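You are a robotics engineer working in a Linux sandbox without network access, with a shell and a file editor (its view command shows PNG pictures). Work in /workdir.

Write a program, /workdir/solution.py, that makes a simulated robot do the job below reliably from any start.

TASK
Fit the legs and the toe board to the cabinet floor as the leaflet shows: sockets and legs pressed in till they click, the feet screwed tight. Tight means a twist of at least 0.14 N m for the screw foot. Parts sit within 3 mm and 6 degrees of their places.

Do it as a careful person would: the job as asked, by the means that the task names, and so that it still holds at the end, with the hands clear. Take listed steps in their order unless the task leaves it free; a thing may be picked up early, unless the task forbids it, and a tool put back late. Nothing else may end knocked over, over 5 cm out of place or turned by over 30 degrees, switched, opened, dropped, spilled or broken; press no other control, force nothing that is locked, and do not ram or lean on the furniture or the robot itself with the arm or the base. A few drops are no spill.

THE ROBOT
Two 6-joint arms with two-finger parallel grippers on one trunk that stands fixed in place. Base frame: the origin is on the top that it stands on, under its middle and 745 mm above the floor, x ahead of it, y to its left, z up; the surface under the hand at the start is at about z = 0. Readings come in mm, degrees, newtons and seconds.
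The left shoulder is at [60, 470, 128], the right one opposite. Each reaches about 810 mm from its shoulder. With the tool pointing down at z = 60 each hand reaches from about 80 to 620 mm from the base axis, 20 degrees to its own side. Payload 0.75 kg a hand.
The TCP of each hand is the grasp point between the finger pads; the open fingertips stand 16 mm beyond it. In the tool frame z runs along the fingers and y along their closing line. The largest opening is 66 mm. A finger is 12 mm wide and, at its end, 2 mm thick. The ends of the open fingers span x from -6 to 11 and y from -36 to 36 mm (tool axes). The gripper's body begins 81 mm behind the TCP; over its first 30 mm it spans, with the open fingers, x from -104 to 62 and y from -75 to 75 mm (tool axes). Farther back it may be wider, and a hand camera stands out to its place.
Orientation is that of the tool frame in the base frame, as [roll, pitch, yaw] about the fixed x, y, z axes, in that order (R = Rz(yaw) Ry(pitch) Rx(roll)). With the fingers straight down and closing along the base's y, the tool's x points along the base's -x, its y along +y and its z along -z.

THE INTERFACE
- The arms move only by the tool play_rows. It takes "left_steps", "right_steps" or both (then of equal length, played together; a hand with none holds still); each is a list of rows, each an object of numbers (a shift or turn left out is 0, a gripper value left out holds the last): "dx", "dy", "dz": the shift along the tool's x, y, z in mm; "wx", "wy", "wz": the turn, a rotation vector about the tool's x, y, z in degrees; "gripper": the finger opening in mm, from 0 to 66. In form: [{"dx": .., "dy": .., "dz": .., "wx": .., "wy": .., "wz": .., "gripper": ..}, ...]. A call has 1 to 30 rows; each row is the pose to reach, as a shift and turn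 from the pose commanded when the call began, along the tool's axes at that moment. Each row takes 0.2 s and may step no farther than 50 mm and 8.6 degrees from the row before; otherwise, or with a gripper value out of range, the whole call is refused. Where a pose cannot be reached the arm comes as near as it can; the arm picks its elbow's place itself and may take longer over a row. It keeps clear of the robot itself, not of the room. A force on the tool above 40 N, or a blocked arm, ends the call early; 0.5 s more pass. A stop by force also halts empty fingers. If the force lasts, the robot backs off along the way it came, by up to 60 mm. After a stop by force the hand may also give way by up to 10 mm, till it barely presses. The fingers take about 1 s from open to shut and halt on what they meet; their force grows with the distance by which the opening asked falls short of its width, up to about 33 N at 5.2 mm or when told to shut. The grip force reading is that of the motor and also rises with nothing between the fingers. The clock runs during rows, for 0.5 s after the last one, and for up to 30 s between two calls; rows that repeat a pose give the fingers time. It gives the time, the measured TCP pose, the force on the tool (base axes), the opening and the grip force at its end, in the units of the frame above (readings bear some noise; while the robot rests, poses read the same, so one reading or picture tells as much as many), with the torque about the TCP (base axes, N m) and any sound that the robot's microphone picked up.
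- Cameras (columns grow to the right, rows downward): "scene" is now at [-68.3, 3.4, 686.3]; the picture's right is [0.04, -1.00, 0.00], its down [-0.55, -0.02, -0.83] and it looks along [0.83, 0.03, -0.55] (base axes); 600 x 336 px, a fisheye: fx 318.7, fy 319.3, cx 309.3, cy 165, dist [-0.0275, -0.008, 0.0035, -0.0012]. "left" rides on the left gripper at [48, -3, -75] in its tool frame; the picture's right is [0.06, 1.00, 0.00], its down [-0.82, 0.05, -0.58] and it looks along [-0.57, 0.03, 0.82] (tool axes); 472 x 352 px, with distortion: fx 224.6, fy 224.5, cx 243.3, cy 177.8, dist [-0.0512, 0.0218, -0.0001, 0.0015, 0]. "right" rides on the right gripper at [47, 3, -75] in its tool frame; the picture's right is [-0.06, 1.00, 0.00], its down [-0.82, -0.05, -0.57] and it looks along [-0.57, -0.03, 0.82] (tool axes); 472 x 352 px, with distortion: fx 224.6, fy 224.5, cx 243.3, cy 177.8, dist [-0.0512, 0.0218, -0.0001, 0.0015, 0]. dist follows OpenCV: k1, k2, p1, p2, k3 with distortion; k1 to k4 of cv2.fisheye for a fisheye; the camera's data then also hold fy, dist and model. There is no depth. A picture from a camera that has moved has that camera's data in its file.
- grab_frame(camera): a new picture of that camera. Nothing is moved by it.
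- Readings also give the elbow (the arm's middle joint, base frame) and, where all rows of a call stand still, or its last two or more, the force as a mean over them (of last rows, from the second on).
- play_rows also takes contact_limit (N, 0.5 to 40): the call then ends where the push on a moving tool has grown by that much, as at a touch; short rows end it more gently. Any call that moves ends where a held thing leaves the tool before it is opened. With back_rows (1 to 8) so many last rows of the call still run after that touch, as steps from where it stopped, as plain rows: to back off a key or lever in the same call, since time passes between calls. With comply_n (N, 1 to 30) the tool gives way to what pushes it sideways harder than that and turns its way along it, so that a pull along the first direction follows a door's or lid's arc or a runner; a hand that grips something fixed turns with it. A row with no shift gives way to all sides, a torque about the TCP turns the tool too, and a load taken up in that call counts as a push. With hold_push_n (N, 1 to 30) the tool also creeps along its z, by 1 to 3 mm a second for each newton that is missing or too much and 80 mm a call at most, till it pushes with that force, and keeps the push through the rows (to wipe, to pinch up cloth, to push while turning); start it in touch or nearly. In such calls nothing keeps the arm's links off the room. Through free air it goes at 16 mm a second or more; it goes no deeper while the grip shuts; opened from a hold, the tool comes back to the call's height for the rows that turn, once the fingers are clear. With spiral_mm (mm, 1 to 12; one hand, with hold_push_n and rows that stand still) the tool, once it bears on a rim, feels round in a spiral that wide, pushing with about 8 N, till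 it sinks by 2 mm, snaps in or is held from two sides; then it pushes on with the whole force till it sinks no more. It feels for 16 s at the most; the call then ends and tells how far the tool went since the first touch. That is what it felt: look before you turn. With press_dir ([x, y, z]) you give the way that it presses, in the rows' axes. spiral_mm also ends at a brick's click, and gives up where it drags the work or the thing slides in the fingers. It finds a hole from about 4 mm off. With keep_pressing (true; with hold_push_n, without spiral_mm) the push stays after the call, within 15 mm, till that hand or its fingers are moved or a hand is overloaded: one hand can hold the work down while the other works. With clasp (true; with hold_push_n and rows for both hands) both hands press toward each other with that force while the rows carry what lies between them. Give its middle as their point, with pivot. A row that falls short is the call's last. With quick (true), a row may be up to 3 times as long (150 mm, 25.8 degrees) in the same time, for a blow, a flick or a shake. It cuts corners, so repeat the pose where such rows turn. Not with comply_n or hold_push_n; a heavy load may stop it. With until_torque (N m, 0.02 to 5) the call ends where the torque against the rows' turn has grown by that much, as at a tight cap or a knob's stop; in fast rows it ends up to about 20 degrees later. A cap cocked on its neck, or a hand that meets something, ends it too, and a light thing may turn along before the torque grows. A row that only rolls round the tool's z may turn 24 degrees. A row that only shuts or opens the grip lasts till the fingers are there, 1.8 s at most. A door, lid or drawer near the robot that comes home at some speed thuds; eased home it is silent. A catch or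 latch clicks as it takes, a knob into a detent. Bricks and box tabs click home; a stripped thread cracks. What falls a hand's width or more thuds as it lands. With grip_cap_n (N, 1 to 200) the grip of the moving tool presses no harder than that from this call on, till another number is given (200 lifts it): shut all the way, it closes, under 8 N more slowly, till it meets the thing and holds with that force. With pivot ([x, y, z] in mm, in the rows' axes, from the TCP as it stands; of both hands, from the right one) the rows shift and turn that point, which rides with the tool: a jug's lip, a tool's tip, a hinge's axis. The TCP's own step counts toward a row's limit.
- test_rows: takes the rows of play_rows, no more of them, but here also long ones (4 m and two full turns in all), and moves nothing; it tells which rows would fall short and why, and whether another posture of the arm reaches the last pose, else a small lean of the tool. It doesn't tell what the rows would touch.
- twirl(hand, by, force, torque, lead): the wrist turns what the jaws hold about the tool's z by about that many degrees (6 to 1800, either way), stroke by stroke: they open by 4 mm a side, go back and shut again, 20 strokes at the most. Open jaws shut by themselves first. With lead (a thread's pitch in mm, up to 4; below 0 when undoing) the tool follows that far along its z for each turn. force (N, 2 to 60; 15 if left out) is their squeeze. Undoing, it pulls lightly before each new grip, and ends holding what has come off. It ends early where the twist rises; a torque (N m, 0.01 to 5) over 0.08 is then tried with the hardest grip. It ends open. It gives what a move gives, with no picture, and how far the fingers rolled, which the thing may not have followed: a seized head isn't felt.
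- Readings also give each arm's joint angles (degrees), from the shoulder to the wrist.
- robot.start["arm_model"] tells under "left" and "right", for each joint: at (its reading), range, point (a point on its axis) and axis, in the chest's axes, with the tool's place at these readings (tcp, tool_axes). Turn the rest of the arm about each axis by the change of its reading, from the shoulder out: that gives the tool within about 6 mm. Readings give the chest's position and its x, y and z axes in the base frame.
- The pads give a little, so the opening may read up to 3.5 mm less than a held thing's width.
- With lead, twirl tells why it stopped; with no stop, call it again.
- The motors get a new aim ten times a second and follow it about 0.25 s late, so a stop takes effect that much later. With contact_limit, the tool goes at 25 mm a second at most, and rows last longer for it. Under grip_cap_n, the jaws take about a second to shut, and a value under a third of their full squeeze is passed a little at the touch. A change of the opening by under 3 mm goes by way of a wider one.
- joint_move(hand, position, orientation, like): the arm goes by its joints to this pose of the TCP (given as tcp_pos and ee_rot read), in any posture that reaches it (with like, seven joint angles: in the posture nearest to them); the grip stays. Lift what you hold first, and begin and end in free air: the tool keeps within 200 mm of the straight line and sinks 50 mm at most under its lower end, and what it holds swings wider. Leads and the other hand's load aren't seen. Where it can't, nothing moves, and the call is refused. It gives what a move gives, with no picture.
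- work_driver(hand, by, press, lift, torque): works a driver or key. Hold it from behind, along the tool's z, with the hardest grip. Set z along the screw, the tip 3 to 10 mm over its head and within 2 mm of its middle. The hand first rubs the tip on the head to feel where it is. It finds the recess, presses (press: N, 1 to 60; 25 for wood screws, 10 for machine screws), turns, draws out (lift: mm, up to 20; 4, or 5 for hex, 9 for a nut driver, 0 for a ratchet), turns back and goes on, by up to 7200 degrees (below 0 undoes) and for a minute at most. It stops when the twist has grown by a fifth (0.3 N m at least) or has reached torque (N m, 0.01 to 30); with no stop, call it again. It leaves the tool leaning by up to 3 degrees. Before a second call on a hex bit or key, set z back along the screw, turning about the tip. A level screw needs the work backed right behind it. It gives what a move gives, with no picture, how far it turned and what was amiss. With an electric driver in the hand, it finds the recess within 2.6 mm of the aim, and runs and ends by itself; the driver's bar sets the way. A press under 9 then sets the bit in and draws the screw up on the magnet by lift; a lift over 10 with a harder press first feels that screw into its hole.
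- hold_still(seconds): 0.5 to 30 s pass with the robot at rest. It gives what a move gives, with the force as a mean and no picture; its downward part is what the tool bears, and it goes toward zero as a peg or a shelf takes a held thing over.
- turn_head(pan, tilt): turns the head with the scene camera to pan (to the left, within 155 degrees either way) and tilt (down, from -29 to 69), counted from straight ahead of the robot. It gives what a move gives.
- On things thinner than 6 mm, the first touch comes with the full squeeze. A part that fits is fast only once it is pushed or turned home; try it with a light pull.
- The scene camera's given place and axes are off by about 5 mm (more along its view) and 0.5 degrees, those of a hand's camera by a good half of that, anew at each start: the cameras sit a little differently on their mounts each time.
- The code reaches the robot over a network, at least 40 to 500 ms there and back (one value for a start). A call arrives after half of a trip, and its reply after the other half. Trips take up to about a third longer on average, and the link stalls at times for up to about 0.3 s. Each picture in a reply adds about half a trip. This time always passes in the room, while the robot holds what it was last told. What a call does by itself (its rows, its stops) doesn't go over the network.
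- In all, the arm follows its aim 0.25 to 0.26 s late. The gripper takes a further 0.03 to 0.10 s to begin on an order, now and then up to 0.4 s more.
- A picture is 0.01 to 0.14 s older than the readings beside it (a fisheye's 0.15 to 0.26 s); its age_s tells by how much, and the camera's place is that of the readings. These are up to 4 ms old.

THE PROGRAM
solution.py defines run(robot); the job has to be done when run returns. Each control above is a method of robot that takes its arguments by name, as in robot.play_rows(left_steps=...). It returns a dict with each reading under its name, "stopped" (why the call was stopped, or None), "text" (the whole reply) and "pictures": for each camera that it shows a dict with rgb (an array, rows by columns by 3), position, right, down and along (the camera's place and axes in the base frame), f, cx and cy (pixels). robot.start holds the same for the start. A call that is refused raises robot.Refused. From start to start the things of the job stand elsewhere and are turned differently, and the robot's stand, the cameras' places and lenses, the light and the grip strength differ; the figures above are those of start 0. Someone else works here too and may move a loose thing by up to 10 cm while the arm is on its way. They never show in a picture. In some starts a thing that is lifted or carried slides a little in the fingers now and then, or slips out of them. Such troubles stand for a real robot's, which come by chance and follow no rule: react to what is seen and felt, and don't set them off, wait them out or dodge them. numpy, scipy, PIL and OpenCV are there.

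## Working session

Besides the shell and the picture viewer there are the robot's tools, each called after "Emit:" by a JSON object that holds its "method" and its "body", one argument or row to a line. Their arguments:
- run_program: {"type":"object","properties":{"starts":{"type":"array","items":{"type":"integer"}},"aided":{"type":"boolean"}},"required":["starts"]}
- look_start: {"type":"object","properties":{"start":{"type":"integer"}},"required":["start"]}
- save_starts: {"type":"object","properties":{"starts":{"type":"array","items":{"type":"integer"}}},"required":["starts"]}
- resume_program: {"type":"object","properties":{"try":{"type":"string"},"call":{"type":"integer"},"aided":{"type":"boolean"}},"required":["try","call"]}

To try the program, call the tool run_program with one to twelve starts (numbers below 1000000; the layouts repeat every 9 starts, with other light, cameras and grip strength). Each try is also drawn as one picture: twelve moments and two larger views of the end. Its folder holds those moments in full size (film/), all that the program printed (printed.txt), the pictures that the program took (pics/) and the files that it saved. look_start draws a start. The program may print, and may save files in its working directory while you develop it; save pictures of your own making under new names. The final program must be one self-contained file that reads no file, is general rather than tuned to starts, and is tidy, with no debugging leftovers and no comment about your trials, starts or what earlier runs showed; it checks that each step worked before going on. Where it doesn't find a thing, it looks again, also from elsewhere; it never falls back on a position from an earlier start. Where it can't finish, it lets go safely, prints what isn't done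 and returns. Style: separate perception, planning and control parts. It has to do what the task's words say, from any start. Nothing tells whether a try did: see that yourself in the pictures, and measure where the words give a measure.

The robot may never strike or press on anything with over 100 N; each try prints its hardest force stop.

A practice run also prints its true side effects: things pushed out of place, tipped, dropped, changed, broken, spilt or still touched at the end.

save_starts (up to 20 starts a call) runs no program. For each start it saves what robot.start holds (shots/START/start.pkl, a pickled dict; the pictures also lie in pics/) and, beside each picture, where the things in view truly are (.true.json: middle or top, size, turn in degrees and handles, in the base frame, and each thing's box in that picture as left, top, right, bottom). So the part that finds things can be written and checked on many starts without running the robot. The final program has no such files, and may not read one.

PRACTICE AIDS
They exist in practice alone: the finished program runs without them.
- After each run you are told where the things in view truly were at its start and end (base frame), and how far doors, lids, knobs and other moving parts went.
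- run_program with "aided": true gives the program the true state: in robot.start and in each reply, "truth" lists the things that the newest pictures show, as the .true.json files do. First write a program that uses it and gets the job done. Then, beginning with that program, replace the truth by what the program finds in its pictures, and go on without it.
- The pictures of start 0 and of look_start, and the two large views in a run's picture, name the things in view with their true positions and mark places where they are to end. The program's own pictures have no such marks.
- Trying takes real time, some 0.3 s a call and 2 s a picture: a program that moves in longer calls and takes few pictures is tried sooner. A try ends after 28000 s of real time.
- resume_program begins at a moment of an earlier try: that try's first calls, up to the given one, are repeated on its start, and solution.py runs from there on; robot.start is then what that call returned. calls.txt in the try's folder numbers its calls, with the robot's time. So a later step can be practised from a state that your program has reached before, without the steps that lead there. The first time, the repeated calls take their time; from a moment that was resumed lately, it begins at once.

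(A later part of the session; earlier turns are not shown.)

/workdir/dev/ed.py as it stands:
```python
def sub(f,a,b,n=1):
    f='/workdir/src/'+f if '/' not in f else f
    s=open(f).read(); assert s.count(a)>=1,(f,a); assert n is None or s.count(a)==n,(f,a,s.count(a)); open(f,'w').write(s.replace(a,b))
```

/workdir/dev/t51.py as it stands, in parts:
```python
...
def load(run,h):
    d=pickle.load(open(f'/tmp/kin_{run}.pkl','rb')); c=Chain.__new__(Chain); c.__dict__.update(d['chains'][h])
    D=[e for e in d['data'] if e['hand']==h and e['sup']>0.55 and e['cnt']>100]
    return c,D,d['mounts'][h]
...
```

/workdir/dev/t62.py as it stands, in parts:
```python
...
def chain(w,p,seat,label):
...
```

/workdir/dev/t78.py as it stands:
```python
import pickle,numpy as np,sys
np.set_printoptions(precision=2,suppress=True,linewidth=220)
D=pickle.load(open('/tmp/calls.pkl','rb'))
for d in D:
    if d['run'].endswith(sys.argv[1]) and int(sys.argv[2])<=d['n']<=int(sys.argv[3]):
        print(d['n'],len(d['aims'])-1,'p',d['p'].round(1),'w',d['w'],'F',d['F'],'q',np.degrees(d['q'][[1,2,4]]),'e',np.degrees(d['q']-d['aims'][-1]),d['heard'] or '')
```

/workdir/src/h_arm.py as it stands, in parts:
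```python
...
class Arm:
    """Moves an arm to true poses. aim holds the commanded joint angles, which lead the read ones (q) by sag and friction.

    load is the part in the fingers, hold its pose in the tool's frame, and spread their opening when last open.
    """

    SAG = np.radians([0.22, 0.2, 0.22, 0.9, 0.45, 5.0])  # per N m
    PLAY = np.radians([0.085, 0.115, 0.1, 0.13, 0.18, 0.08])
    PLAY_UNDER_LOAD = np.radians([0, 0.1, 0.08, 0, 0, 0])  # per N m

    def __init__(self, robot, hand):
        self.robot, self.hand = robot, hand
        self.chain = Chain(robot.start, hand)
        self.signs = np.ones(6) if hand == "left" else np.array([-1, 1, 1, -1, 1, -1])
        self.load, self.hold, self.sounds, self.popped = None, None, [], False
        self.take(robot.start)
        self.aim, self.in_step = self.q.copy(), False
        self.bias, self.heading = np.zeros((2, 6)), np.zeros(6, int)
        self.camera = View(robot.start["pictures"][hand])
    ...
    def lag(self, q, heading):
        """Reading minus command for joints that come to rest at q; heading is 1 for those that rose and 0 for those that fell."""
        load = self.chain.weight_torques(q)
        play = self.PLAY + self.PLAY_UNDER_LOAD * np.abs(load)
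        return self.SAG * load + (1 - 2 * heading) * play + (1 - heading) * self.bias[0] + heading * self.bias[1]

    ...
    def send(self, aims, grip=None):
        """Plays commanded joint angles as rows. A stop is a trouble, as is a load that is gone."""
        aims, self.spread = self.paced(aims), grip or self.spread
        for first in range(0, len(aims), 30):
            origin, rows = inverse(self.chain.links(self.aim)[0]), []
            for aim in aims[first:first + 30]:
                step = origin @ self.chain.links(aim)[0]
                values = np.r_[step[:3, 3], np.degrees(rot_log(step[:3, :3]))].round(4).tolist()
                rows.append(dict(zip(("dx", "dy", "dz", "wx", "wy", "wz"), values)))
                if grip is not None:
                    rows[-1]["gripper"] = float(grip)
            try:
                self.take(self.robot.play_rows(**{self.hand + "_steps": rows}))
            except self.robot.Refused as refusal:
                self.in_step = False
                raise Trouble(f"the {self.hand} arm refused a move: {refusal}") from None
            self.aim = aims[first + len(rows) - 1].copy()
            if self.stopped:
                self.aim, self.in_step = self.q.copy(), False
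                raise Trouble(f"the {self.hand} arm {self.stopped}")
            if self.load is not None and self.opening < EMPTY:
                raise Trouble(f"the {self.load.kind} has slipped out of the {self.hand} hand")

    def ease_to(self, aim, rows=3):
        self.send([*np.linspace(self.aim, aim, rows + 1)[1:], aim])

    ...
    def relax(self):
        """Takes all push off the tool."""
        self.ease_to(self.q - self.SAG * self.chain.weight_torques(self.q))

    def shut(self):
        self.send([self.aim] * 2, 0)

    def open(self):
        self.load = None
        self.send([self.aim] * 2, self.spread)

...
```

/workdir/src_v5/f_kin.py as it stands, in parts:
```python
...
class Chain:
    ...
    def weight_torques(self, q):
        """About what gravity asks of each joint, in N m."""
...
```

```bash
cd /workdir; cat dev/x15.py; cat dev/x16.py; cat dev/queue.json; cat dev/trace.py; cat mk.sh; cat dev/x9.py
```

```text
def margin(job, hole, sign):
    w = job.worker; foot = job.scene.fitted['foot', hole]; seat = job.scene.seat('foot', hole)
    arm = w.use(job.planner.strokes(foot, seat)[0])
    centre = apply(seat, (TIGHT_SEAT - 83 + HANDLING['foot'].pinch) * UP); out = rot_z(math.atan2(*(centre - arm.chain.shoulder)[1::-1])) @ AHEAD
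    path = short_stroke(arm.chain, centre); T = arm.chain.tool(path[0])
    arm.glide(T, 6); arm.sounds = []; before = stack(arm, centre); ROB[0].spy = 0
    for b, P in [(0, 22), (0, 24)] + [(s * v, TIGHTENING) for v in (3, 4, 5, 6, 7, 8, 10) for s in (sign, -sign)]:
        w.grip_foot(arm, T)
        arm.q = arm.q + arm.chain.solve(shifted(T, b * out)) - path[0]
        arm.wrench(path, P)
        say('MARGIN', hole, b, P, 'Fr', round(arm.force @ out, 1), 'Fz', arm.force[2], 'tw', round(arm.twist(), 2), arm.sounds)
        arm.relax(); arm.open()
        if P == 24: say('FURTHER', before, '->', stack(arm, centre))
        if arm.heard('pop'): break
        arm.follow(path[::-1])
    print('margin', hole, b, P, arm.heard('pop'))
    arm.glide(shifted(arm.T, 25 * UP), rest=2); arm.sounds = []; ROB[0].spy = 1
def main(robot):
    job = new_job(robot); robot.spy = 1; robot.limit = 1300
    n = start_no() % 12
    job.attempt(job.prepare)
    for i, hole in enumerate([(3, 2), (3, 2), (3, 0), (2, 1), (3, 2), (1, 0)][n // 2]):
        for k in ('socket', 'leg'): job.attempt(job.fit, k, hole)
        job.attempt(job.tighten, 'foot', hole)
        job.attempt(margin, job, hole, (1, -1)[(n + i) % 2])

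import json as _js
AT = {756: (369, 2), 757: (360, 2), 758: (343, 2)}
def flex(job, arm, out):
    view = arm.picture(); T = arm.T
    fit = Fit(view, job.scene.things(), np.diag(spread(2, 1) ** 2), (), job.scene.landmarks(), T[:3, 3]).solve(1000)
    S = view.T @ inverse(arm.mount); side = np.cross(UP, out); B = np.array([out, side, UP])
    return f"flex {(B @ (apply(S, PAD) - apply(T, PAD))).round(1)} {np.degrees(B @ gap(S, T)[3:]).round(2)} sup {fit.support():.2f}"
def main(robot):
    Q = _js.load(open('/workdir/dev/queue.json')); key = str(start_no()); spec = Q[key].pop(0); _js.dump(Q, open('/workdir/dev/queue.json', 'w'))
    call, hole = spec.get('at') or AT[start_no()]
    job = resume_job(robot, f"{spec.get('run', '022')}_start{start_no()}/state_{call}.pkl")
    w = job.worker; foot = job.scene.fitted['foot', hole]; seat = job.scene.seat('foot', hole)
    hand, tilt, start, end = job.planner.strokes(foot, seat); arm = w.arms[hand]
    centre = apply(seat, (TIGHT_SEAT - 83 + 7.5) * UP); toward = math.atan2(*(centre - arm.chain.shoulder)[1::-1]); out = rot_z(toward) @ AHEAD
    B = np.array([out, np.cross(UP, out), UP]); P = spec.get('P', 22)
    st = toward + math.radians(spec.get('a0', 0)); at = st - math.radians(spec.get('span', 30))
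    tilt = next(t for t in np.radians(np.arange(0, 60, 1.0)) if arm.chain.solve(leaning(centre, toward, t))[2] > arm.chain.bend + math.radians(spec.get('fold', 30)))
    if spec.get('tilt'): tilt = math.radians(spec['tilt'])
    arm.glide(leaning(centre, at, tilt), 6); say('tilt', math.degrees(tilt))
    arm.sounds = []; res = []
    def tell(tag): say(tag, 'miss', (B @ (apply(arm.T, PAD) - centre)).round(1), 'F', (B @ arm.force).round(1), 'M', (B @ arm.moment).round(2), 'q-aim', np.degrees(arm.q - arm.aim).round(2), 'q', np.degrees(arm.q).round(2), arm.sounds, flex(job, arm, out) if spec.get('slices') or spec.get('flex') else '', stack(arm, centre))
    for b in spec['bs']:
        if isinstance(b, list): b, P = b
        w.sweep(arm, centre, tilt, at, st); w.grip_foot(arm, leaning(centre, st, tilt))
        if spec.get('slices'): tell('shut')
        arm.q = arm.q + arm.chain.solve(leaning(centre + b * out, st, tilt)) - arm.chain.solve(leaning(centre, st, tilt))
        path = stiff_swing(arm.chain, centre, tilt, st, at)
        headings = (1 + np.sign(np.gradient(path, axis=0).round(4))) / 2; headings[:, 1] = 1; headings[:, 4] = spec.get('h4', 0.5); headings[:, 2] = 0.5
        aims = [q - arm.lag(q, h) + arm.yielding(q, -P * UP) for q, h in zip(path - path[0] + arm.q, headings)]
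        if spec.get('slices'):
            arm.send([*np.linspace(arm.aim, aims[0], 4)[1:], aims[0]]); tell('ramp')
            for i in (1, 4, 7): arm.send([*aims[i:i + 3], aims[i + 2]]); tell(f'part{i}')
        else:
            arm.send([*np.linspace(arm.aim, aims[0], 4)[1:], *aims, aims[-1]]); tell(f'b {b} P {P}')
        tws = arm.twist(); arm.relax(); arm.open(); res.append(f'{b}:{tws:.2f}')
        if arm.heard('pop'): break
    print('POP' if arm.heard('pop') else 'no pop', *res, stack(arm, centre))
    arm.glide(shifted(arm.T, 25 * UP), rest=2)
{"756": []}

# ---- tracing ----
ROB = [None]; DEPTH = [0]
def now(): return ROB[0].t
def true_of(th):
    """aided: the true origin, yaw and tilt of the part nearest to th, in the program's world"""
    r = ROB[0]; word = {'clip': 'clip', 'socket': 'socket', 'leg': 'cabinet leg', 'foot': 'foot', 'board': 'board'}.get(th.kind)
    c = [t for t in (r.truth or []) if word and word in t['name']]
    if not c or not getattr(r, 'job', None) or not r.job.scene.jig: return ''
    B = pose((520, 70, 30)) @ inverse(r.job.scene.frame); m = apply(B, th.middle)
    t = min(c, key=lambda t: np.linalg.norm(np.array(t['centre']) - m))
    return f"est-true {(m - t['centre']).round(1)} true {t['centre']} y{t['yaw']} t{t['tilt']}"
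def wp(p):
    j = ROB[0].job
    return (apply(pose((520, 70, 30)) @ inverse(j.scene.frame), p) if j.scene.jig else np.asarray(p)).round(1)
def say(*a):
    with open('trace.txt', 'a') as f: f.write(f'{ROB[0].n:4d} {now():5.0f} ' + ' ' * DEPTH[0] + ' '.join(str(x) for x in a) + '\n')
def trace(cls, name, before=None, after=None):
    f = getattr(cls, name)
    def g(s, *a, **k):
        if before: say(name, before(s, *a, **k))
        DEPTH[0] += 1
        try: r = f(s, *a, **k)
        except Trouble as e:
            DEPTH[0] -= 1
            if not getattr(e, 'told', 0): say('!!', name, type(e).__name__, e); e.told = 1
            raise
        DEPTH[0] -= 1
        if after:
            text = after(s, r, *a, **k)
            if not (isinstance(text, str) and text == ''): say(name + '>', text)
        return r
    setattr(cls, name, g)
def pd(th): return f"{th.kind} {wp(th.p)} lean {np.degrees(th.T[:2, 2]).round(1)}" + ('' if th.kind in ROUND else f" yaw {math.degrees(yaw_of(inverse(ROB[0].job.scene.frame) @ th.T)):.1f}")
def look_after(s, fit, scene, free=(), draws=0):
    shot(ROB[0], fit)
    ROB[0].log.append((ROB[0].n, 'state', {}, dict(hand=s.hand, cam=fit.view.T, tool=s.T, mount=s.mount, opening=s.opening, W=[(t.kind, t.T.copy()) for t in scene.things()], free=[scene.things().index(t) for t in free])))
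    return f"{s.hand[0]} {tw(fit.state[:6]).round(1)} sup {fit.support():.2f}/{len(fit.matched)} " + ' | '.join(f"{pd(t)} {fit.support(t):.2f}/{(fit.edges.owner == fit.things.index(t)).sum()} {true_of(t)}" for t in free)
def tool_desc(arm, T):
    d = T[:3, 3] - arm.chain.shoulder
    return f"tilt {math.degrees(math.acos(-T[2, 2])):.0f} daz {math.degrees(wrap(math.atan2(T[1, 1], T[0, 1]) - math.pi / 2 - math.atan2(d[1], d[0]))):.0f}"
trace(Arm, 'look', None, look_after)
trace(Arm, 'settle', None, lambda s, r, goal, a, h, point=PAD, **k: (apply(s.T, point) - apply(goal, point)).round(1))
trace(Arm, 'bear', None, lambda s, r, goal, push, *a: f"{push} miss {(apply(s.T, PAD) - apply(goal, PAD)).round(1)} z {s.load.p[2] if s.load else 0:.1f} F {s.force} w {s.opening} {s.sounds}")
trace(Arm, 'resync', None, lambda s, r: s.in_step)
trace(Worker, 'take_hold', lambda s, m: f"{m.hand} cost {m.cost:.1f} {pd(m.part)} {tool_desc(s.arms[m.hand], m.part.T @ m.grasp.T)} pad {apply(m.grasp.T, PAD).round()} op {m.grasp.opening}", lambda s, arm, m: f"w {arm.opening} miss {(apply(arm.T, PAD) - apply(m.part.T @ m.grasp.T, PAD)).round(1)}")
trace(Worker, 'put_down', lambda s, arm, T: f"{wp(T[:3, 3])} z-axis {T[:3, 2].round(1)} {tool_desc(arm, T @ inverse(arm.hold))}")
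trace(Worker, 'put_in', lambda s, arm, T, h: f"{wp(T[:3, 3])} {tool_desc(arm, T @ inverse(arm.hold))}")
trace(Worker, 'reseat', lambda s, part, T, h: pd(part))
trace(Worker, 'free_hand', lambda s, arm: f"{arm.hand} {arm.load and pd(arm.load)} w {arm.opening}")
trace(Worker, 'screw', lambda s, foot, seat: pd(foot))
trace(Scout, 'regard', lambda s, part: pd(part), lambda s, r, part: f"{pd(part)} {part.support:.2f} {true_of(part)}")
trace(Scout, 'examine', lambda s, place, side: f"{wp(place)} {side}", lambda s, r, place, side: ' | '.join(f"{pd(p)} z{p.T[2, 2]:.2f} {p.support:.2f} {true_of(p)}" for p in r))
trace(Scout, 'take_stock', None, lambda s, r: f"missing {s.scene.missing()} last {pd(s.scene.parts[-1])} {s.scene.parts[-1].support:.2f}")
trace(Scout, 'glance', None, lambda s, r, *a: (cv2.imwrite(f'fit_{ROB[0].n:04d}.jpg', draw(r.view, Fit(r.view, s.scene.things(), wanted=s.scene.easels + s.scene.parts).solve())[:, :, ::-1]), f"easel {[(wp(e.p), round(e.support, 2)) for e in s.scene.easels]} missing {s.scene.missing()}")[1])
trace(Scout, 'survey', None, lambda s, r: f"{s.scene.frame[:3, 3].round()} missing {s.scene.missing()}")
trace(Scout, 'calibrate', None, lambda s, r, h: tw(gap(s.arms[h].mount, s.arms[h].read_mount)))
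trace(Finder, 'find', None, lambda s, r, wanted, area, seats=None: '' if seats is None else [f"{pd(t)} z{t.T[2, 2]:.2f} sup {t.support:.2f}" for t in r])
_second = second_opinion
def second_opinion(fit, thing, *trials):
    T = thing.T; _second(fit, thing, *trials)
    if thing.T is not T: say('  second opinion', pd(thing), f'{thing.support:.2f}', true_of(thing))
def stroke_after(s, r, arm, path, gripping=True):
    centre = apply(arm.chain.tool(path[0]), PAD)
    o = f"{[round(math.degrees(math.acos(-T[2, 2]))) for T in arm.chain.tool(path[[0, -1]])]} grip {int(gripping)} twist {r:.2f} miss {(apply(arm.T, PAD) - centre).round(1)} {arm.sounds}"
    if ROB[0].truth and getattr(ROB[0], 'spy', 0):
        o += stack(arm, centre)
    return o
trace(Worker, 'wrench', None, stroke_after)
trace(Arm, 'wrench', None, lambda s, r, path, push: f"miss {(apply(s.T, PAD) - apply(s.chain.tool(path[-1]), PAD)).round(1)} F {s.force} M {s.moment} tw {s.twist():.2f}")
trace(Worker, 'spin', lambda s, arm, c, *a: np.degrees(a).round(), lambda s, r, arm, c, *a: f"miss {(apply(arm.T, PAD) - c).round(1)} {arm.sounds}")
trace(Worker, 'slide_in', None, lambda s, r, arm, *a: pd(arm.load))
for _v in ('fit', 'tighten', 'align'): trace(Job, _v, lambda s, k, h: f'==== {k} {h}', lambda s, r, k, h: checkpoint(ROB[0], s, f'{k} {h}') or 'ok')
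def start_no(): return int(_os.getcwd().rsplit('start', 1)[1].split('_')[0])
def new_job(robot):
    ROB[0] = robot; robot.job = Job(robot); return robot.job
def resume_job(robot, fn, call=None):
    ROB[0] = robot; job = robot.job = restore(robot, '/workdir/runs/' + fn)
    if call is not None:
        robot.n = call
        for arm in job.worker.arms.values():
            arm.take(robot.start); arm.aim = arm.q.copy(); arm.in_step = False
    robot.truth = robot.start.get('truth'); robot.t = robot.start.get('time_s', 0)
    return job
def stack(arm, centre):
    r = ROB[0]; r.grab_frame(camera=arm.hand)
    d = {t['name'].split()[-1][:3]: t for t in r.truth if np.hypot(*(np.array(t['centre']) - wp(centre))[:2]) < 25}
    y = lambda k: d[k]['yaw'] if k in d else float('nan')
    return f"leg {y('leg'):.0f} foot-leg {(y('foo') - y('leg') + 180) % 360 - 180:.0f} leg-soc {(y('leg') - y('soc') + 180) % 360 - 180:.0f} clip {y('cli'):.0f} foot {d.get('foo', {}).get('centre')}"
#!/bin/sh
# usage: mk.sh extra files...
cd /workdir && cat src/*.py dev/harness.py dev/trace.py "$@" > solution.py && python3 -c "import ast;ast.parse(open('/workdir/solution.py').read())"


def main(robot):
    job = new_job(robot); robot.spy = 1
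    job.run()
```

```bash
cd /workdir/dev; export OMP_NUM_THREADS=1 OPENBLAS_NUM_THREADS=1; ls -la /tmp/calls.pkl; python3 t78.py 774 378 412 | cut -c1-220; cat harness.py
```

```text
-rw-r--r-- 1 agent agent 6290418 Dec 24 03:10 /tmp/calls.pkl
378 2 p [477.3 -36.8 112.5] w 64.2 F [14.8 14.4  2.3] q [44.1  43.24 77.89] e [ 0.06  1.92  0.72 -0.07 -0.16 -0.23] 
379 2 p [476.6 -36.2 112.7] w 44.6 F [4.2 3.8 1. ] q [44.05 43.28 77.86] e [-0.09  1.87  0.76  0.11 -0.18 -0.21] 
380 13 p [476.6 -37.4 110.9] w 44.6 F [-2.1 -3.7 18.6] q [44.22 43.31 78.16] e [ 0.02 -1.46 -0.57  0.26 -0.43  1.71] 
381 4 p [476.6 -37.4 111.1] w 44.6 F [4.1 4.7 0.2] q [44.17 43.37 78.1 ] e [ 0.03  1.35  0.74 -0.14  0.    0.05] 
382 2 p [476.2 -37.6 111.6] w 63.7 F [-8.8 -8.9 -3.1] q [44.18 43.24 78.35] e [-0.    1.37  0.61 -0.09  0.26  0.01] 
383 10 p [478.  -35.4 119.9] w 63.7 F [5.5 6.3 0. ] q [44.55 41.03 79.43] e [-0.09  1.7   0.86  0.07 -0.2  -0.24] 
385 2 p [477.3 -36.  110.1] w 63.7 F [14.5 13.5  1.3] q [44.22 43.47 77.5 ] e [-0.09  2.05  0.57  0.12 -0.2  -0.35] 
386 2 p [476.5 -35.7 110.5] w 45.1 F [12.6 12.6 -0.3] q [44.12 43.58 77.5 ] e [-0.19  1.95  0.67  0.2  -0.2  -0.27] 
387 13 p [477.  -36.6 109.2] w 45.0 F [ 1.1  0.5 19.1] q [44.39 43.34 77.88] e [ 0.12 -1.36 -0.85  0.03 -0.35  1.9 ] 
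388 4 p [477.  -36.5 109.4] w 45.0 F [6.7 9.2 2.5] q [44.44 43.19 77.99] e [-0.02  1.47  0.54 -0.01  0.17 -0.11] 
389 2 p [476.8 -36.8 109.7] w 64.0 F [-7.7 -8.3 -2.6] q [44.47 43.06 78.22] e [-0.03  1.5   0.41  0.04  0.4  -0.13] 
390 10 p [478.1 -35.7 118.7] w 64.0 F [14.2 14.9  2.1] q [44.56 41.21 79.32] e [-0.09  1.72  1.01  0.16 -0.36 -0.16] 
392 2 p [476.9 -37.  111.3] w 64.0 F [13.5 13.1  1.6] q [44.41 42.82 78.36] e [-0.03  2.18  0.24  0.14  0.35 -0.23] 
393 2 p [476.3 -36.  111.3] w 45.4 F [ 7.5  9.2 -0.4] q [44.28 43.11 78.03] e [-0.1   2.05  0.52  0.02  0.02 -0.25] 
394 13 p [476.5 -37.  110. ] w 45.4 F [ 3.3  3.4 22.3] q [44.56 42.83 78.53] e [-0.02 -1.36 -0.9   0.37 -0.26  1.56] 
395 4 p [476.5 -37.  110.3] w 45.4 F [-10.2 -12.2  -4.1] q [44.62 42.64 78.71] e [ 0.03  1.47  0.5  -0.13  0.23 -0.14] 
396 2 p [476.2 -37.3 110.5] w 64.5 F [-8.3 -9.6 -3.8] q [44.65 42.52 78.92] e [ 0.02  1.51  0.38 -0.09  0.45 -0.15] 
397 10 p [476.9 -35.2 120.8] w 64.5 F [8.  6.4 1.1] q [44.57 40.77 79.82] e [-0.25  1.73  0.56  0.3   0.08 -0.28] 
399 2 p [476.9 -36.4 108.8] w 64.5 F [14.6 15.5  2.7] q [44.39 43.36 77.74] e [-0.21  2.04  0.57  0.23 -0.04 -0.21] 
400 6 p [476.3 -36.6 114.9] w 64.5 F [12.4 13.4  2.6] q [44.98 41.01 80.01] e [-0.14  2.12  0.09  0.12  0.18 -0.19] 
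401 2 p [476.3 -36.7 110. ] w 64.5 F [14.8 15.8  2.6] q [44.99 41.92 79.2 ] e [-0.14  2.09  0.5   0.11 -0.12 -0.08] 
402 2 p [475.7 -37.1 110.4] w 45.4 F [-5.3 -5.3 -5. ] q [44.89 42.02 79.31] e [-0.16  1.99  0.6   0.11 -0.01  0.01] 
403 13 p [475.8 -38.  109. ] w 45.4 F [-5.1 -6.7 17.2] q [44.86 42.37 79.26] e [ 0.05 -1.65 -0.31  0.1  -0.79  1.54] 
404 4 p [476.  -37.8 109.2] w 45.4 F [ 0.5  1.4 -0.1] q [44.94 42.19 79.35] e [ 0.02  1.49  0.51 -0.07  0.15 -0.26] 
405 2 p [476.  -37.7 109.3] w 64.5 F [ 1.3  0.8 -0.3] q [44.93 42.18 79.32] e [ 0.04  1.48  0.5  -0.17  0.12 -0.22] 
406 10 p [477.7 -35.8 116.1] w 64.5 F [ 9.7  9.3 -0.3] q [44.76 41.3  79.32] e [-0.15  1.91  1.02  0.27 -0.4  -0.33] 
408 2 p [477.3 -36.7 112.1] w 64.5 F [15.5 15.3  2.9] q [44.32 42.86 78.19] e [-0.1   1.95  0.93  0.28 -0.43 -0.38] 
409 2 p [476.1 -36.8 117.9] w 45.0 F [-5.7 -5.6 -4.8] q [44.02 42.34 78.94] e [-0.14  1.65  0.41  0.21  0.33 -0.17] pop
410 13 p [476.1 -39.2 110.9] w 45.0 F [ 4.   4.7 18.2] q [44.41 42.87 79.04] e [ 0.12 -1.24 -0.14  0.18 -0.66  0.54] 
411 4 p [476.2 -39.  111.3] w 45.0 F [12.  12.8  5. ] q [44.37 42.87 78.97] e [-0.02  1.37  0.69 -0.01 -0.01 -0.31] 
412 2 p [475.8 -39.4 112.1] w 64.0 F [-7.8 -8.7 -4.1] q [44.31 42.82 79.17] e [-0.    1.31  0.64 -0.06  0.19 -0.28] 


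# ---- development harness ----
import pickle as _pk, os as _os, sys as _sys, traceback as _tb, time as _tm
np.set_printoptions(precision=2, suppress=True, linewidth=220)
class TimeUp(Exception): pass
class Rec:
    def __init__(s, robot):
        s._r = robot; s.start = robot.start; s.Refused = robot.Refused; s.log = []; s.n = 0; s.truth = None; s.t = 0; s.job = None; s.spy = 0; s.limit = 1e9
    def __getattr__(s, name):
        if name.startswith('_'): raise AttributeError(name)
        f = getattr(s._r, name)
        def call(**k):
            if s.t > s.limit: raise TimeUp()
            s.n += 1
            r = f(**k)
            s.t = r.get('time_s', s.t)
            if 'truth' in r and r['truth']: s.truth = r['truth']
            s.log.append((s.n, name, k, {a: b for a, b in r.items() if a != 'text' or r.get('stopped') or r.get('heard')}))
            return r
        return call
    def __getstate__(s): return {}
class _P(_pk.Pickler):
    def persistent_id(s, o):
        if isinstance(o, Rec): return 'robot'
        if isinstance(o, type) and globals().get(o.__name__) is o and o.__name__ not in ('Rotation',): return 'class:' + o.__name__
        for tab in ('SHAPES', 'JIG'):
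            for k, v in globals()[tab].items():
                if o is v: return tab + ':' + k
        if o is PANEL: return 'class:PANEL'
class _U(_pk.Unpickler):
    def persistent_load(s, i):
        if i == 'robot': return s.robot
        a, b = i.split(':')
        return globals()[b] if a == 'class' else globals()[a][b]
def checkpoint(robot, obj, tag=''):
    if callable(getattr(obj, "__dict__", {}).get("prepare")): return
    with open(f'state_{robot.n}.pkl', 'wb') as f: _P(f).dump((robot.n, obj))
def restore(robot, fn):
    with open(fn, 'rb') as f:
        u = _U(f); u.robot = robot; robot.n, obj = u.load()
    return obj
def draw(v, fit, s=2, gam=0.8):
    im = cv2.resize((255 * (np.clip(v.rgb, 0, 255) / 255) ** gam).astype(np.uint8), None, fx=s, fy=s, interpolation=cv2.INTER_CUBIC)
    cs, _ = cv2.findContours(cv2.resize(v.mask.astype(np.uint8), None, fx=s, fy=s), cv2.RETR_LIST, cv2.CHAIN_APPROX_SIMPLE); cv2.drawContours(im, cs, -1, (0, 255, 255), 1)
    for f in (fit if isinstance(fit, list) else [fit]):
        if f is None or f.edges is None or len(f.edges.owner) == 0: continue
        uv, n = f.edges.in_picture(f.view)
        for p, m in zip(uv, f.matched):
            cv2.circle(im, tuple(int(c) for c in np.round(((p + 0.5) * s - 0.5) * 16)), 20, (0, 255, 0) if m > 0.3 else (255, 0, 0), -1, cv2.LINE_AA, 4)
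    return np.ascontiguousarray(im[::-1, ::-1]) if not v.fisheye else im
def shot(robot, fit, tag=''):
    cv2.imwrite(f'fit_{robot.n:04d}{tag}.jpg', draw(fit.view, fit)[:, :, ::-1], [1, 92])
def tw(t): return np.r_[t[:3], np.degrees(t[3:])].round(2)
def run(robot):
    rec = Rec(robot)
    try:
        main(rec)
    except TimeUp:
        print('time up')
    except Exception:
        print(_tb.format_exc()[-900:])
    finally:
        print('cpu', round(_tm.process_time()), 'time', rec.t, 'calls', rec.n)
        with open('log.pkl', 'wb') as f: _pk.dump(rec.log, f)
```

```bash
cd /workdir/dev; export OMP_NUM_THREADS=1 OPENBLAS_NUM_THREADS=1; cat > t79.py <<'E'
import pickle,numpy as np,sys
np.set_printoptions(precision=2,suppress=True,linewidth=220)
D=pickle.load(open('/tmp/calls.pkl','rb'))
R=[]
for a,b in zip(D,D[1:]):
    if a['run']==b['run'] and a['h']==b['h'] and len(b['aims'])==3 and a['w']>58 and 43<b['w']<48 and b['p'][2]>100 and b['p'][2]<128:
        e=np.degrees(a['q']-a['aims'][-1]); sag=np.degrees(np.radians([0.22,0.2,0.22,0.9,0.45,5.0])*a['g'])
        R.append((b['run'][-3:],b['n'],(e-sag)[[1,2,4]],b['p']-a['p'],b['F'],b['heard'],a['p'][2],a['w']))
print(len(R))
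e1=np.array([r[2][0] for r in R]); dz=np.array([r[3][2] for r in R])
for lo,hi in ((-2,-0.6),(-0.6,-0.3),(-0.3,0),(0,0.3),(0.3,0.5),(0.5,0.7),(0.7,2)):
    m=(e1>=lo)&(e1<hi)
    if m.any(): print(lo,hi,m.sum(),'dz mean %.2f sd %.2f min %.1f max %.1f'%(dz[m].mean(),dz[m].std(),dz[m].min(),dz[m].max()))
for r in sorted(R,key=lambda r:-r[3][2])[:14]: print(*r)
print()
for r in sorted(R,key=lambda r:r[3][2])[:6]: print(*r)
E
python3 t79.py; grep -n "foot" ../src/d_kit.py ../src/g_plan.py ../src/b_shapes.py | head -20; grep -n "^PAD" ../src/*.py
```

```text
653
-2 -0.6 357 dz mean -0.12 sd 0.84 min -4.6 max 1.3
-0.6 -0.3 18 dz mean -0.30 sd 0.74 min -2.4 max 0.4
-0.3 0 10 dz mean -1.07 sd 1.61 min -4.2 max 0.3
0 0.3 31 dz mean -0.48 sd 1.42 min -3.9 max 2.6
0.3 0.5 56 dz mean -0.05 sd 1.22 min -3.7 max 3.4
0.5 0.7 75 dz mean 0.34 sd 1.22 min -3.6 max 5.7
0.7 2 106 dz mean -0.02 sd 0.81 min -2.9 max 2.8
774 409 [ 0.54  0.25 -0.49] [-1.16 -0.16  5.71] [-5.7 -5.6 -4.8] pop 112.13692771890649 64.5
770 541 [ 0.66 -0.29  0.17] [ 0.54 -0.47  5.21] [15.9 -8.4  4.9] None 116.83178652694747 63.7
771 255 [ 0.33  0.54 -0.69] [-0.84  0.75  3.41] [14.5 11.1  2.5] None 122.4832397716025 64.2
774 472 [ 0.8  -0.24 -0.08] [ 0.33 -0.09  2.8 ] [7.1 6.5 1. ] None 110.36351977756426 64.5
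777 521 [ 0.54  0.12 -0.5 ] [-0.86  0.44  2.7 ] [15.4 -8.7  2.6] None 110.52205355655147 64.4
775 209 [ 0.6   0.06 -0.18] [-0.2   0.32  2.6 ] [-3.7  2.1 -1.7] None 113.42259107398617 63.8
774 454 [ 0.01  1.06 -0.88] [-0.39 -0.25  2.59] [10.7 10.8  1.7] None 112.0384008365027 64.0
775 450 [ 0.4   0.27 -0.43] [ 0.08 -1.38  2.11] [-1.4 -1.7 -0.2] None 111.75914884976679 63.8
772 446 [ 0.31  0.37 -0.33] [-0.23  0.48  1.9 ] [ 0.3 -0.5 -0.1] None 111.09060462065464 63.9
769 507 [ 0.71 -0.25 -0.15] [-0.18  0.53  1.7 ] [17.4 -8.9  4.9] None 108.72112537237811 63.8
775 216 [ 0.66  0.03 -0.21] [-0.52  0.51  1.7 ] [-7.3  4.5 -3.4] None 112.92166854887066 63.6
768 110 [-1.14  0.27 -0.23] [0.6  1.15 1.35] [-15.1  -7.3   0.5] None 119.7009640680051 64.5
773 225 [ 0.88 -0.46  0.18] [0.06 0.27 1.33] [16.6 12.8  1.7] None 110.773443670612 63.8
773 485 [ 0.55 -0.18 -0.24] [-0.72  0.83  1.32] [10.1 -7.3  1.8] None 112.98938577360316 63.8

773 247 [-0.93 -0.45 -0.22] [-0.56 -0.75 -4.55] [-10.3  -7.2  -0.9] None 112.91206619825981 63.8
771 579 [-1.41  0.1  -0.35] [-1.67  0.57 -4.28] [-2.2  1.6  2.7] None 110.29256981346211 63.8
777 471 [-0.1   0.17  0.  ] [-0.12  0.59 -4.2 ] [-1.8  1.1 -2.7] None 113.93115562362397 64.4
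771 368 [-1.09 -0.3  -0.17] [-0.12  0.24 -4.05] [9.5 7.8 6.4] None 123.29559923503452 63.8
776 543 [-0.21 -0.57  0.31] [ 0.09  0.41 -4.  ] [-1.4 -0.6  0. ] None 119.43504692255156 63.6
776 505 [ 0.26 -0.99  0.06] [-0.74  0.73 -3.9 ] [-7.4  3.8 -0.5] None 110.22433233605572 63.8
../src/d_kit.py:19:    "foot": Shape(Lathe([(0, -STEM, "black"), (10.5, -STEM, "black"), (10.5, 0, "black"), (23.6, 0, "black"),
../src/g_plan.py:44:    "foot": Handling(7.5, 64, 34, 12, 83, 8, -STEM, "leg"),
../src/g_plan.py:50:PLACES = {"socket": (2, 0, 3, 1), "leg": (3, 1, 2, 0), "clip": NEAR_HOLES, "foot": (3, 1, 2, 0), "board": (0,)}
../src/g_plan.py:189:    if kind == "foot":  # by its head, by its stem, and over the height of its head
../src/g_plan.py:7:PAD = np.array([3.5, 0, 10.0])  # the middle of the finger pads, in tool axes
```

```bash
cd /workdir/dev; export OMP_NUM_THREADS=1 OPENBLAS_NUM_THREADS=1; cat > t80.py <<'E'
import pickle,numpy as np,sys
np.set_printoptions(precision=2,suppress=True,linewidth=220)
D=pickle.load(open('/tmp/calls.pkl','rb'))
def show(name,cond):
    R=[]
    for a,b in zip(D,D[1:]):
        if a['run']==b['run'] and a['h']==b['h'] and cond(a,b) and 100<b['p'][2]<128:
            R.append((b['run'][-3:],b['n'],b['p']-a['p'],b['F'],b['heard']))
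    dz=np.array([r[2][2] for r in R]); dl=np.array([np.hypot(*r[2][:2]) for r in R])
    print(name,len(R),'dz pct',np.percentile(dz,[0,1,10,50,90,99,100]),'lat',np.percentile(dl,[50,90,99,100]),'Fz',np.percentile([r[3][2] for r in R],[0,1,10,50,90]))
show('relax',lambda a,b:len(b['aims'])==5 and 43<a['w']<48 and 43<b['w']<48)
show('open',lambda a,b:len(b['aims'])==3 and 43<a['w']<48 and b['w']>58)
show('spin',lambda a,b:len(b['aims'])>15 and 43<a['w']<48 and 43<b['w']<48)
show('wrench',lambda a,b:len(b['aims'])==14 and 43<a['w']<48 and 43<b['w']<48)
show('shut',lambda a,b:len(b['aims'])==3 and 43<b['w']<48 and a['w']>58)
E
python3 t80.py
```

```text
relax 720 dz pct [-17.85  -0.47  -0.09   0.2    0.8    2.06   3.12] lat [0.26 0.66 1.51 4.13] Fz [-10.1   -6.68  -4.01   0.     4.1 ]
open 680 dz pct [-6.   -3.35 -0.78  0.21  1.26  4.48  9.2 ] lat [0.49 1.22 1.89 2.39] Fz [-5.4  -4.6  -3.3  -1.    1.31]
spin 265 dz pct [-23.61 -23.42 -10.72   0.48  10.    12.75  13.32] lat [ 3.6  13.35 17.02 17.74] Fz [-0.4  -0.14  2.6   3.8   4.9 ]
wrench 405 dz pct [-10.5   -9.99  -3.09  -0.64   0.91   6.04   6.68] lat [ 2.15  6.48 10.18 13.84] Fz [ 1.8  13.2  15.1  18.   22.86]
shut 653 dz pct [-4.55 -3.7  -1.1   0.1   0.62  2.34  5.71] lat [0.53 1.24 1.92 2.42] Fz [-6.4  -4.75 -0.88  0.3   3.38]
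```

```bash
cd /workdir/dev; export OMP_NUM_THREADS=1 OPENBLAS_NUM_THREADS=1; cat >> t80.py <<'E'
L=[(b['p'][2]-a['p'][2],i) for i,(a,b) in enumerate(zip(D,D[1:])) if a['run']==b['run'] and a['h']==b['h'] and len(b['aims'])==3 and 43<a['w']<48 and b['w']>58 and 100<b['p'][2]<128]
for dz,i in sorted(L)[::-1][:7]:
    print(round(dz,1))
    for d in D[i-1:i+2]: print('  ',d['run'][-3:],d['h'],d['n'],len(d['aims'])-1,'p',d['p'].round(1),'w',d['w'],'F',d['F'],'q',np.degrees(d['q'][[1,2,4]]),'e',np.degrees(d['q']-d['aims'][-1]-np.radians([0.22,0.2,0.22,0.9,0.45,5.0])*d['g'])[[1,2,4]],d['heard'] or '')
E
python3 t80.py | tail -28
```

```text
9.2
   771 right 288 13 p [597.  -20.6 117.1] w 44.8 F [-0.9 -1.7 22.2] q [50.42 40.56 50.99] e [-3.69 -2.31 -1.04] 
   771 right 289 4 p [597.7 -21.2 118.5] w 44.8 F [-3.8 -4.2  0. ] q [50.33 40.46 51.04] e [-0.09 -0.1   0.05] 
   771 right 290 2 p [599.2 -20.6 127.8] w 63.8 F [-12.3 -14.7  -2.7] q [50.11 39.52 51.41] e [-0.3  -1.04  0.42] 
6.8
   771 right 351 13 p [603.2 -18.5 118.6] w 45.2 F [-8.7 -7.1 17.8] q [53.38 34.74 53.99] e [-3.02 -1.93 -0.39] 
   771 right 352 4 p [603.7 -19.1 119.9] w 45.2 F [-3.1 -2.9 -4. ] q [53.6  34.01 54.61] e [ 0.23 -0.74  0.62] 
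   771 right 353 2 p [604.7 -18.  126.7] w 64.2 F [-11.1 -13.   -3.2] q [53.43 33.36 54.64] e [ 0.05 -1.38  0.65] 
5.9
   768 right 224 13 p [602.8 -31.7 114.2] w 45.1 F [ -9.6 -12.3  19.5] q [50.76 40.19 52.39] e [-3.65 -2.74 -0.75] 
   768 right 225 4 p [602.9 -32.  114.8] w 45.1 F [-13.3 -15.1  -1.1] q [50.88 39.83 52.73] e [ 0.11 -0.36  0.34] 
   768 right 226 2 p [604.  -31.2 120.7] w 64.1 F [-8.9 -9.9 -3.7] q [50.93 38.79 53.22] e [ 0.16 -1.4   0.84] 
5.6
   777 left 503 13 p [606.  173.  108.5] w 45.3 F [-7.5  3.8 18.7] q [46.43 40.67 74.53] e [-3.08 -1.38  0.12] 
   777 left 504 4 p [605.8 173.  108.7] w 45.3 F [17.  -7.1  5.4] q [46.46 40.56 74.68] e [ 0.03 -0.11  0.15] 
   777 left 505 2 p [606.6 172.4 114.3] w 64.4 F [-12.2   6.1  -4.4] q [46.29 39.91 75.01] e [-0.14 -0.77  0.47] 
5.6
   777 right 228 13 p [603.9 -30.5 121. ] w 45.3 F [ 0.7  0.2 18.2] q [49.6  41.95 50.34] e [-3.55 -1.01 -1.45] 
   777 right 229 4 p [604.5 -30.4 121.6] w 45.3 F [-4.8 -4.3 -2.6] q [49.83 41.36 50.68] e [ 0.23 -0.59  0.34] 
   777 right 230 2 p [606.  -28.9 127.1] w 64.2 F [-9.3 -9.4 -1.9] q [49.87 40.54 50.7 ] e [ 0.26 -1.41  0.36] 
5.5
   771 right 313 13 p [593.2 -21.9 120.9] w 45.6 F [ 6.8  7.4 17.9] q [48.5  43.52 49.49] e [-2.82 -2.2  -0.91] 
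   771 right 314 4 p [593.3 -23.4 121.9] w 45.6 F [-11.2 -11.1  -0.2] q [48.35 43.47 49.82] e [-0.14 -0.06  0.34] 
   771 right 315 2 p [595.  -22.1 127.3] w 64.6 F [3.4 3.8 0.1] q [48.39 42.75 49.81] e [-0.11 -0.77  0.32] 
4.8
   778 right 201 13 p [474.7 -33.9 104.1] w 44.5 F [-11.1 -12.8  17.3] q [46.14 41.03 79.83] e [-3.07 -1.29  0.2 ] 
   778 right 202 4 p [475.1 -34.3 104.3] w 44.5 F [-7.6 -9.   0.7] q [46.26 40.75 80.05] e [ 0.12 -0.28  0.22] 
   778 right 203 2 p [476.3 -33.9 109. ] w 63.6 F [-7.3 -7.7 -2.3] q [46.3  39.81 80.6 ] e [ 0.16 -1.22  0.77] 
```

```bash
cd /workdir; cp -r src src_v6; cd dev; export OMP_NUM_THREADS=1 OPENBLAS_NUM_THREADS=1; python3 - <<'E'
from ed import sub
sub('h_arm.py','''    PLAY_UNDER_LOAD = np.radians([0, 0.1, 0.08, 0, 0, 0])  # per N m
''','''    PLAY_UNDER_LOAD = np.radians([0, 0.1, 0.08, 0, 0, 0])  # per N m
    AT_EASE = np.array([0.5, 0.85, 0.5, 0.5, 0.5, 0.5])    # headings that leave the shoulder ready to sink, so that it cannot pull
''')
sub('h_arm.py','''        self.ease_to(self.q - self.SAG * self.chain.weight_torques(self.q))

    def shut(self):
        self.send([self.aim] * 2, 0)
''','''        self.ease_to(self.q - self.lag(self.q, self.AT_EASE))

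    def shut(self):
        self.send([self.q - self.lag(self.q, self.AT_EASE)] * 3, 0)
''')
E
cd ..; ./mk.sh dev/x9.py; cd dev; time python3 mock.py /workdir/dev/x9.py 6 2>&1 | tail -5
```

```text
done: sockets, legs, clips, feet and toe board are fitted
cpu 79 time 2005.8000000001762 calls 847
END [('so', 604, -35, 30), ('so', 475, -36, 30), ('so', 604, 175, 30), ('so', 474, 175, 30), ('le', 474, 175, 34), ('le', 604, 175, 34), ('le', 604, -35, 34), ('le', 475, -36, 34), ('fo', 474, 175, 105), ('fo', 604, 175, 105), ('fo', 475, -35, 104), ('fo', 605, -35, 105), ('cl', 475, 176, 56), ('cl', 475, -36, 56), ('bo', 431, 71, 33)]
real	1m20.422s
user	1m18.080s
sys	0m1.229s
```

```bash
cd /workdir/dev; export OMP_NUM_THREADS=1 OPENBLAS_NUM_THREADS=1; python3 - <<'E'
from ed import sub
sub('h_arm.py','''        """Plays commanded joint angles as rows. A stop is a trouble, as is a load that is gone."""''','''        """Plays commanded joint angles as rows, the grip from the second on. A stop is a trouble, as is a load that is gone."""''')
sub('h_arm.py','''                if grip is not None:
                    rows[-1]["gripper"] = float(grip)''','''                if grip is not None and len(rows) > 1:
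                    rows[-1]["gripper"] = float(grip)''')
sub('h_arm.py','''        self.send([self.aim] * 2, self.spread)''','''        self.send([self.aim] * 3, self.spread)''')
E
cd ..; ./mk.sh dev/x9.py; grep -n "follow(\|\.send(" src/*.py; cd dev; time python3 mock.py /workdir/dev/x9.py 15 2>&1 | tail -3
```

```text
src/h_arm.py:109:        self.send([*np.linspace(self.aim, aim, rows + 1)[1:], aim])
src/h_arm.py:111:    def follow(self, path, grip=None, rest=1, force=None):
src/h_arm.py:121:        self.send(aims[1:] + aims[-1:] * rest, grip)
src/h_arm.py:137:        self.follow(self.line(self.T, goal, stride), rest=rest)
src/h_arm.py:147:                self.follow(self.line(self.T, above, 6) + self.line(above, shifted(goal, 0.5 * UP), 3))
src/h_arm.py:167:        self.send([q - self.lag(q, heading) + self.yielding(q, -force * UP) for q, force in rows])
src/h_arm.py:174:        self.send([self.q - self.lag(self.q, self.AT_EASE)] * 3, 0)
src/h_arm.py:178:        self.send([self.aim] * 3, self.spread)
src/i_skills.py:31:        arm.follow([*path[:-1], *last], opening, rest=2)
src/i_skills.py:329:            arm.follow([q for a, b in zip(corners, corners[1:]) for q in arm.line(a, b, 2)], force=np.zeros(3))
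src/i_skills.py:341:        arm.follow(arm.postures(poses), force=np.zeros(3))
src/i_skills.py:404:        arm.follow(path[np.searchsorted(rows, np.r_[1:count, count - 0.3, count] * rows[-1] / count - 1e-9)], force=force)
src/i_skills.py:432:        arm.follow(path[::-1])
done: sockets, legs, clips, feet and toe board are fitted
cpu 71 time 2047.600000000183 calls 858
END [('so', 604, -35, 30), ('so', 475, -36, 30), ('so', 604, 175, 30), ('so', 474, 175, 30), ('le', 474, 175, 34), ('le', 604, 175, 34), ('le', 604, -35, 34), ('le', 475, -36, 34), ('fo', 474, 175, 105), ('fo', 604, 175, 105), ('fo', 474, -35, 104), ('fo', 605, -35, 105), ('cl', 474, 175, 56), ('cl', 475, -36, 56), ('bo', 431, 70, 33)]
real	1m11.754s
user	1m10.158s
sys	0m1.339s
```

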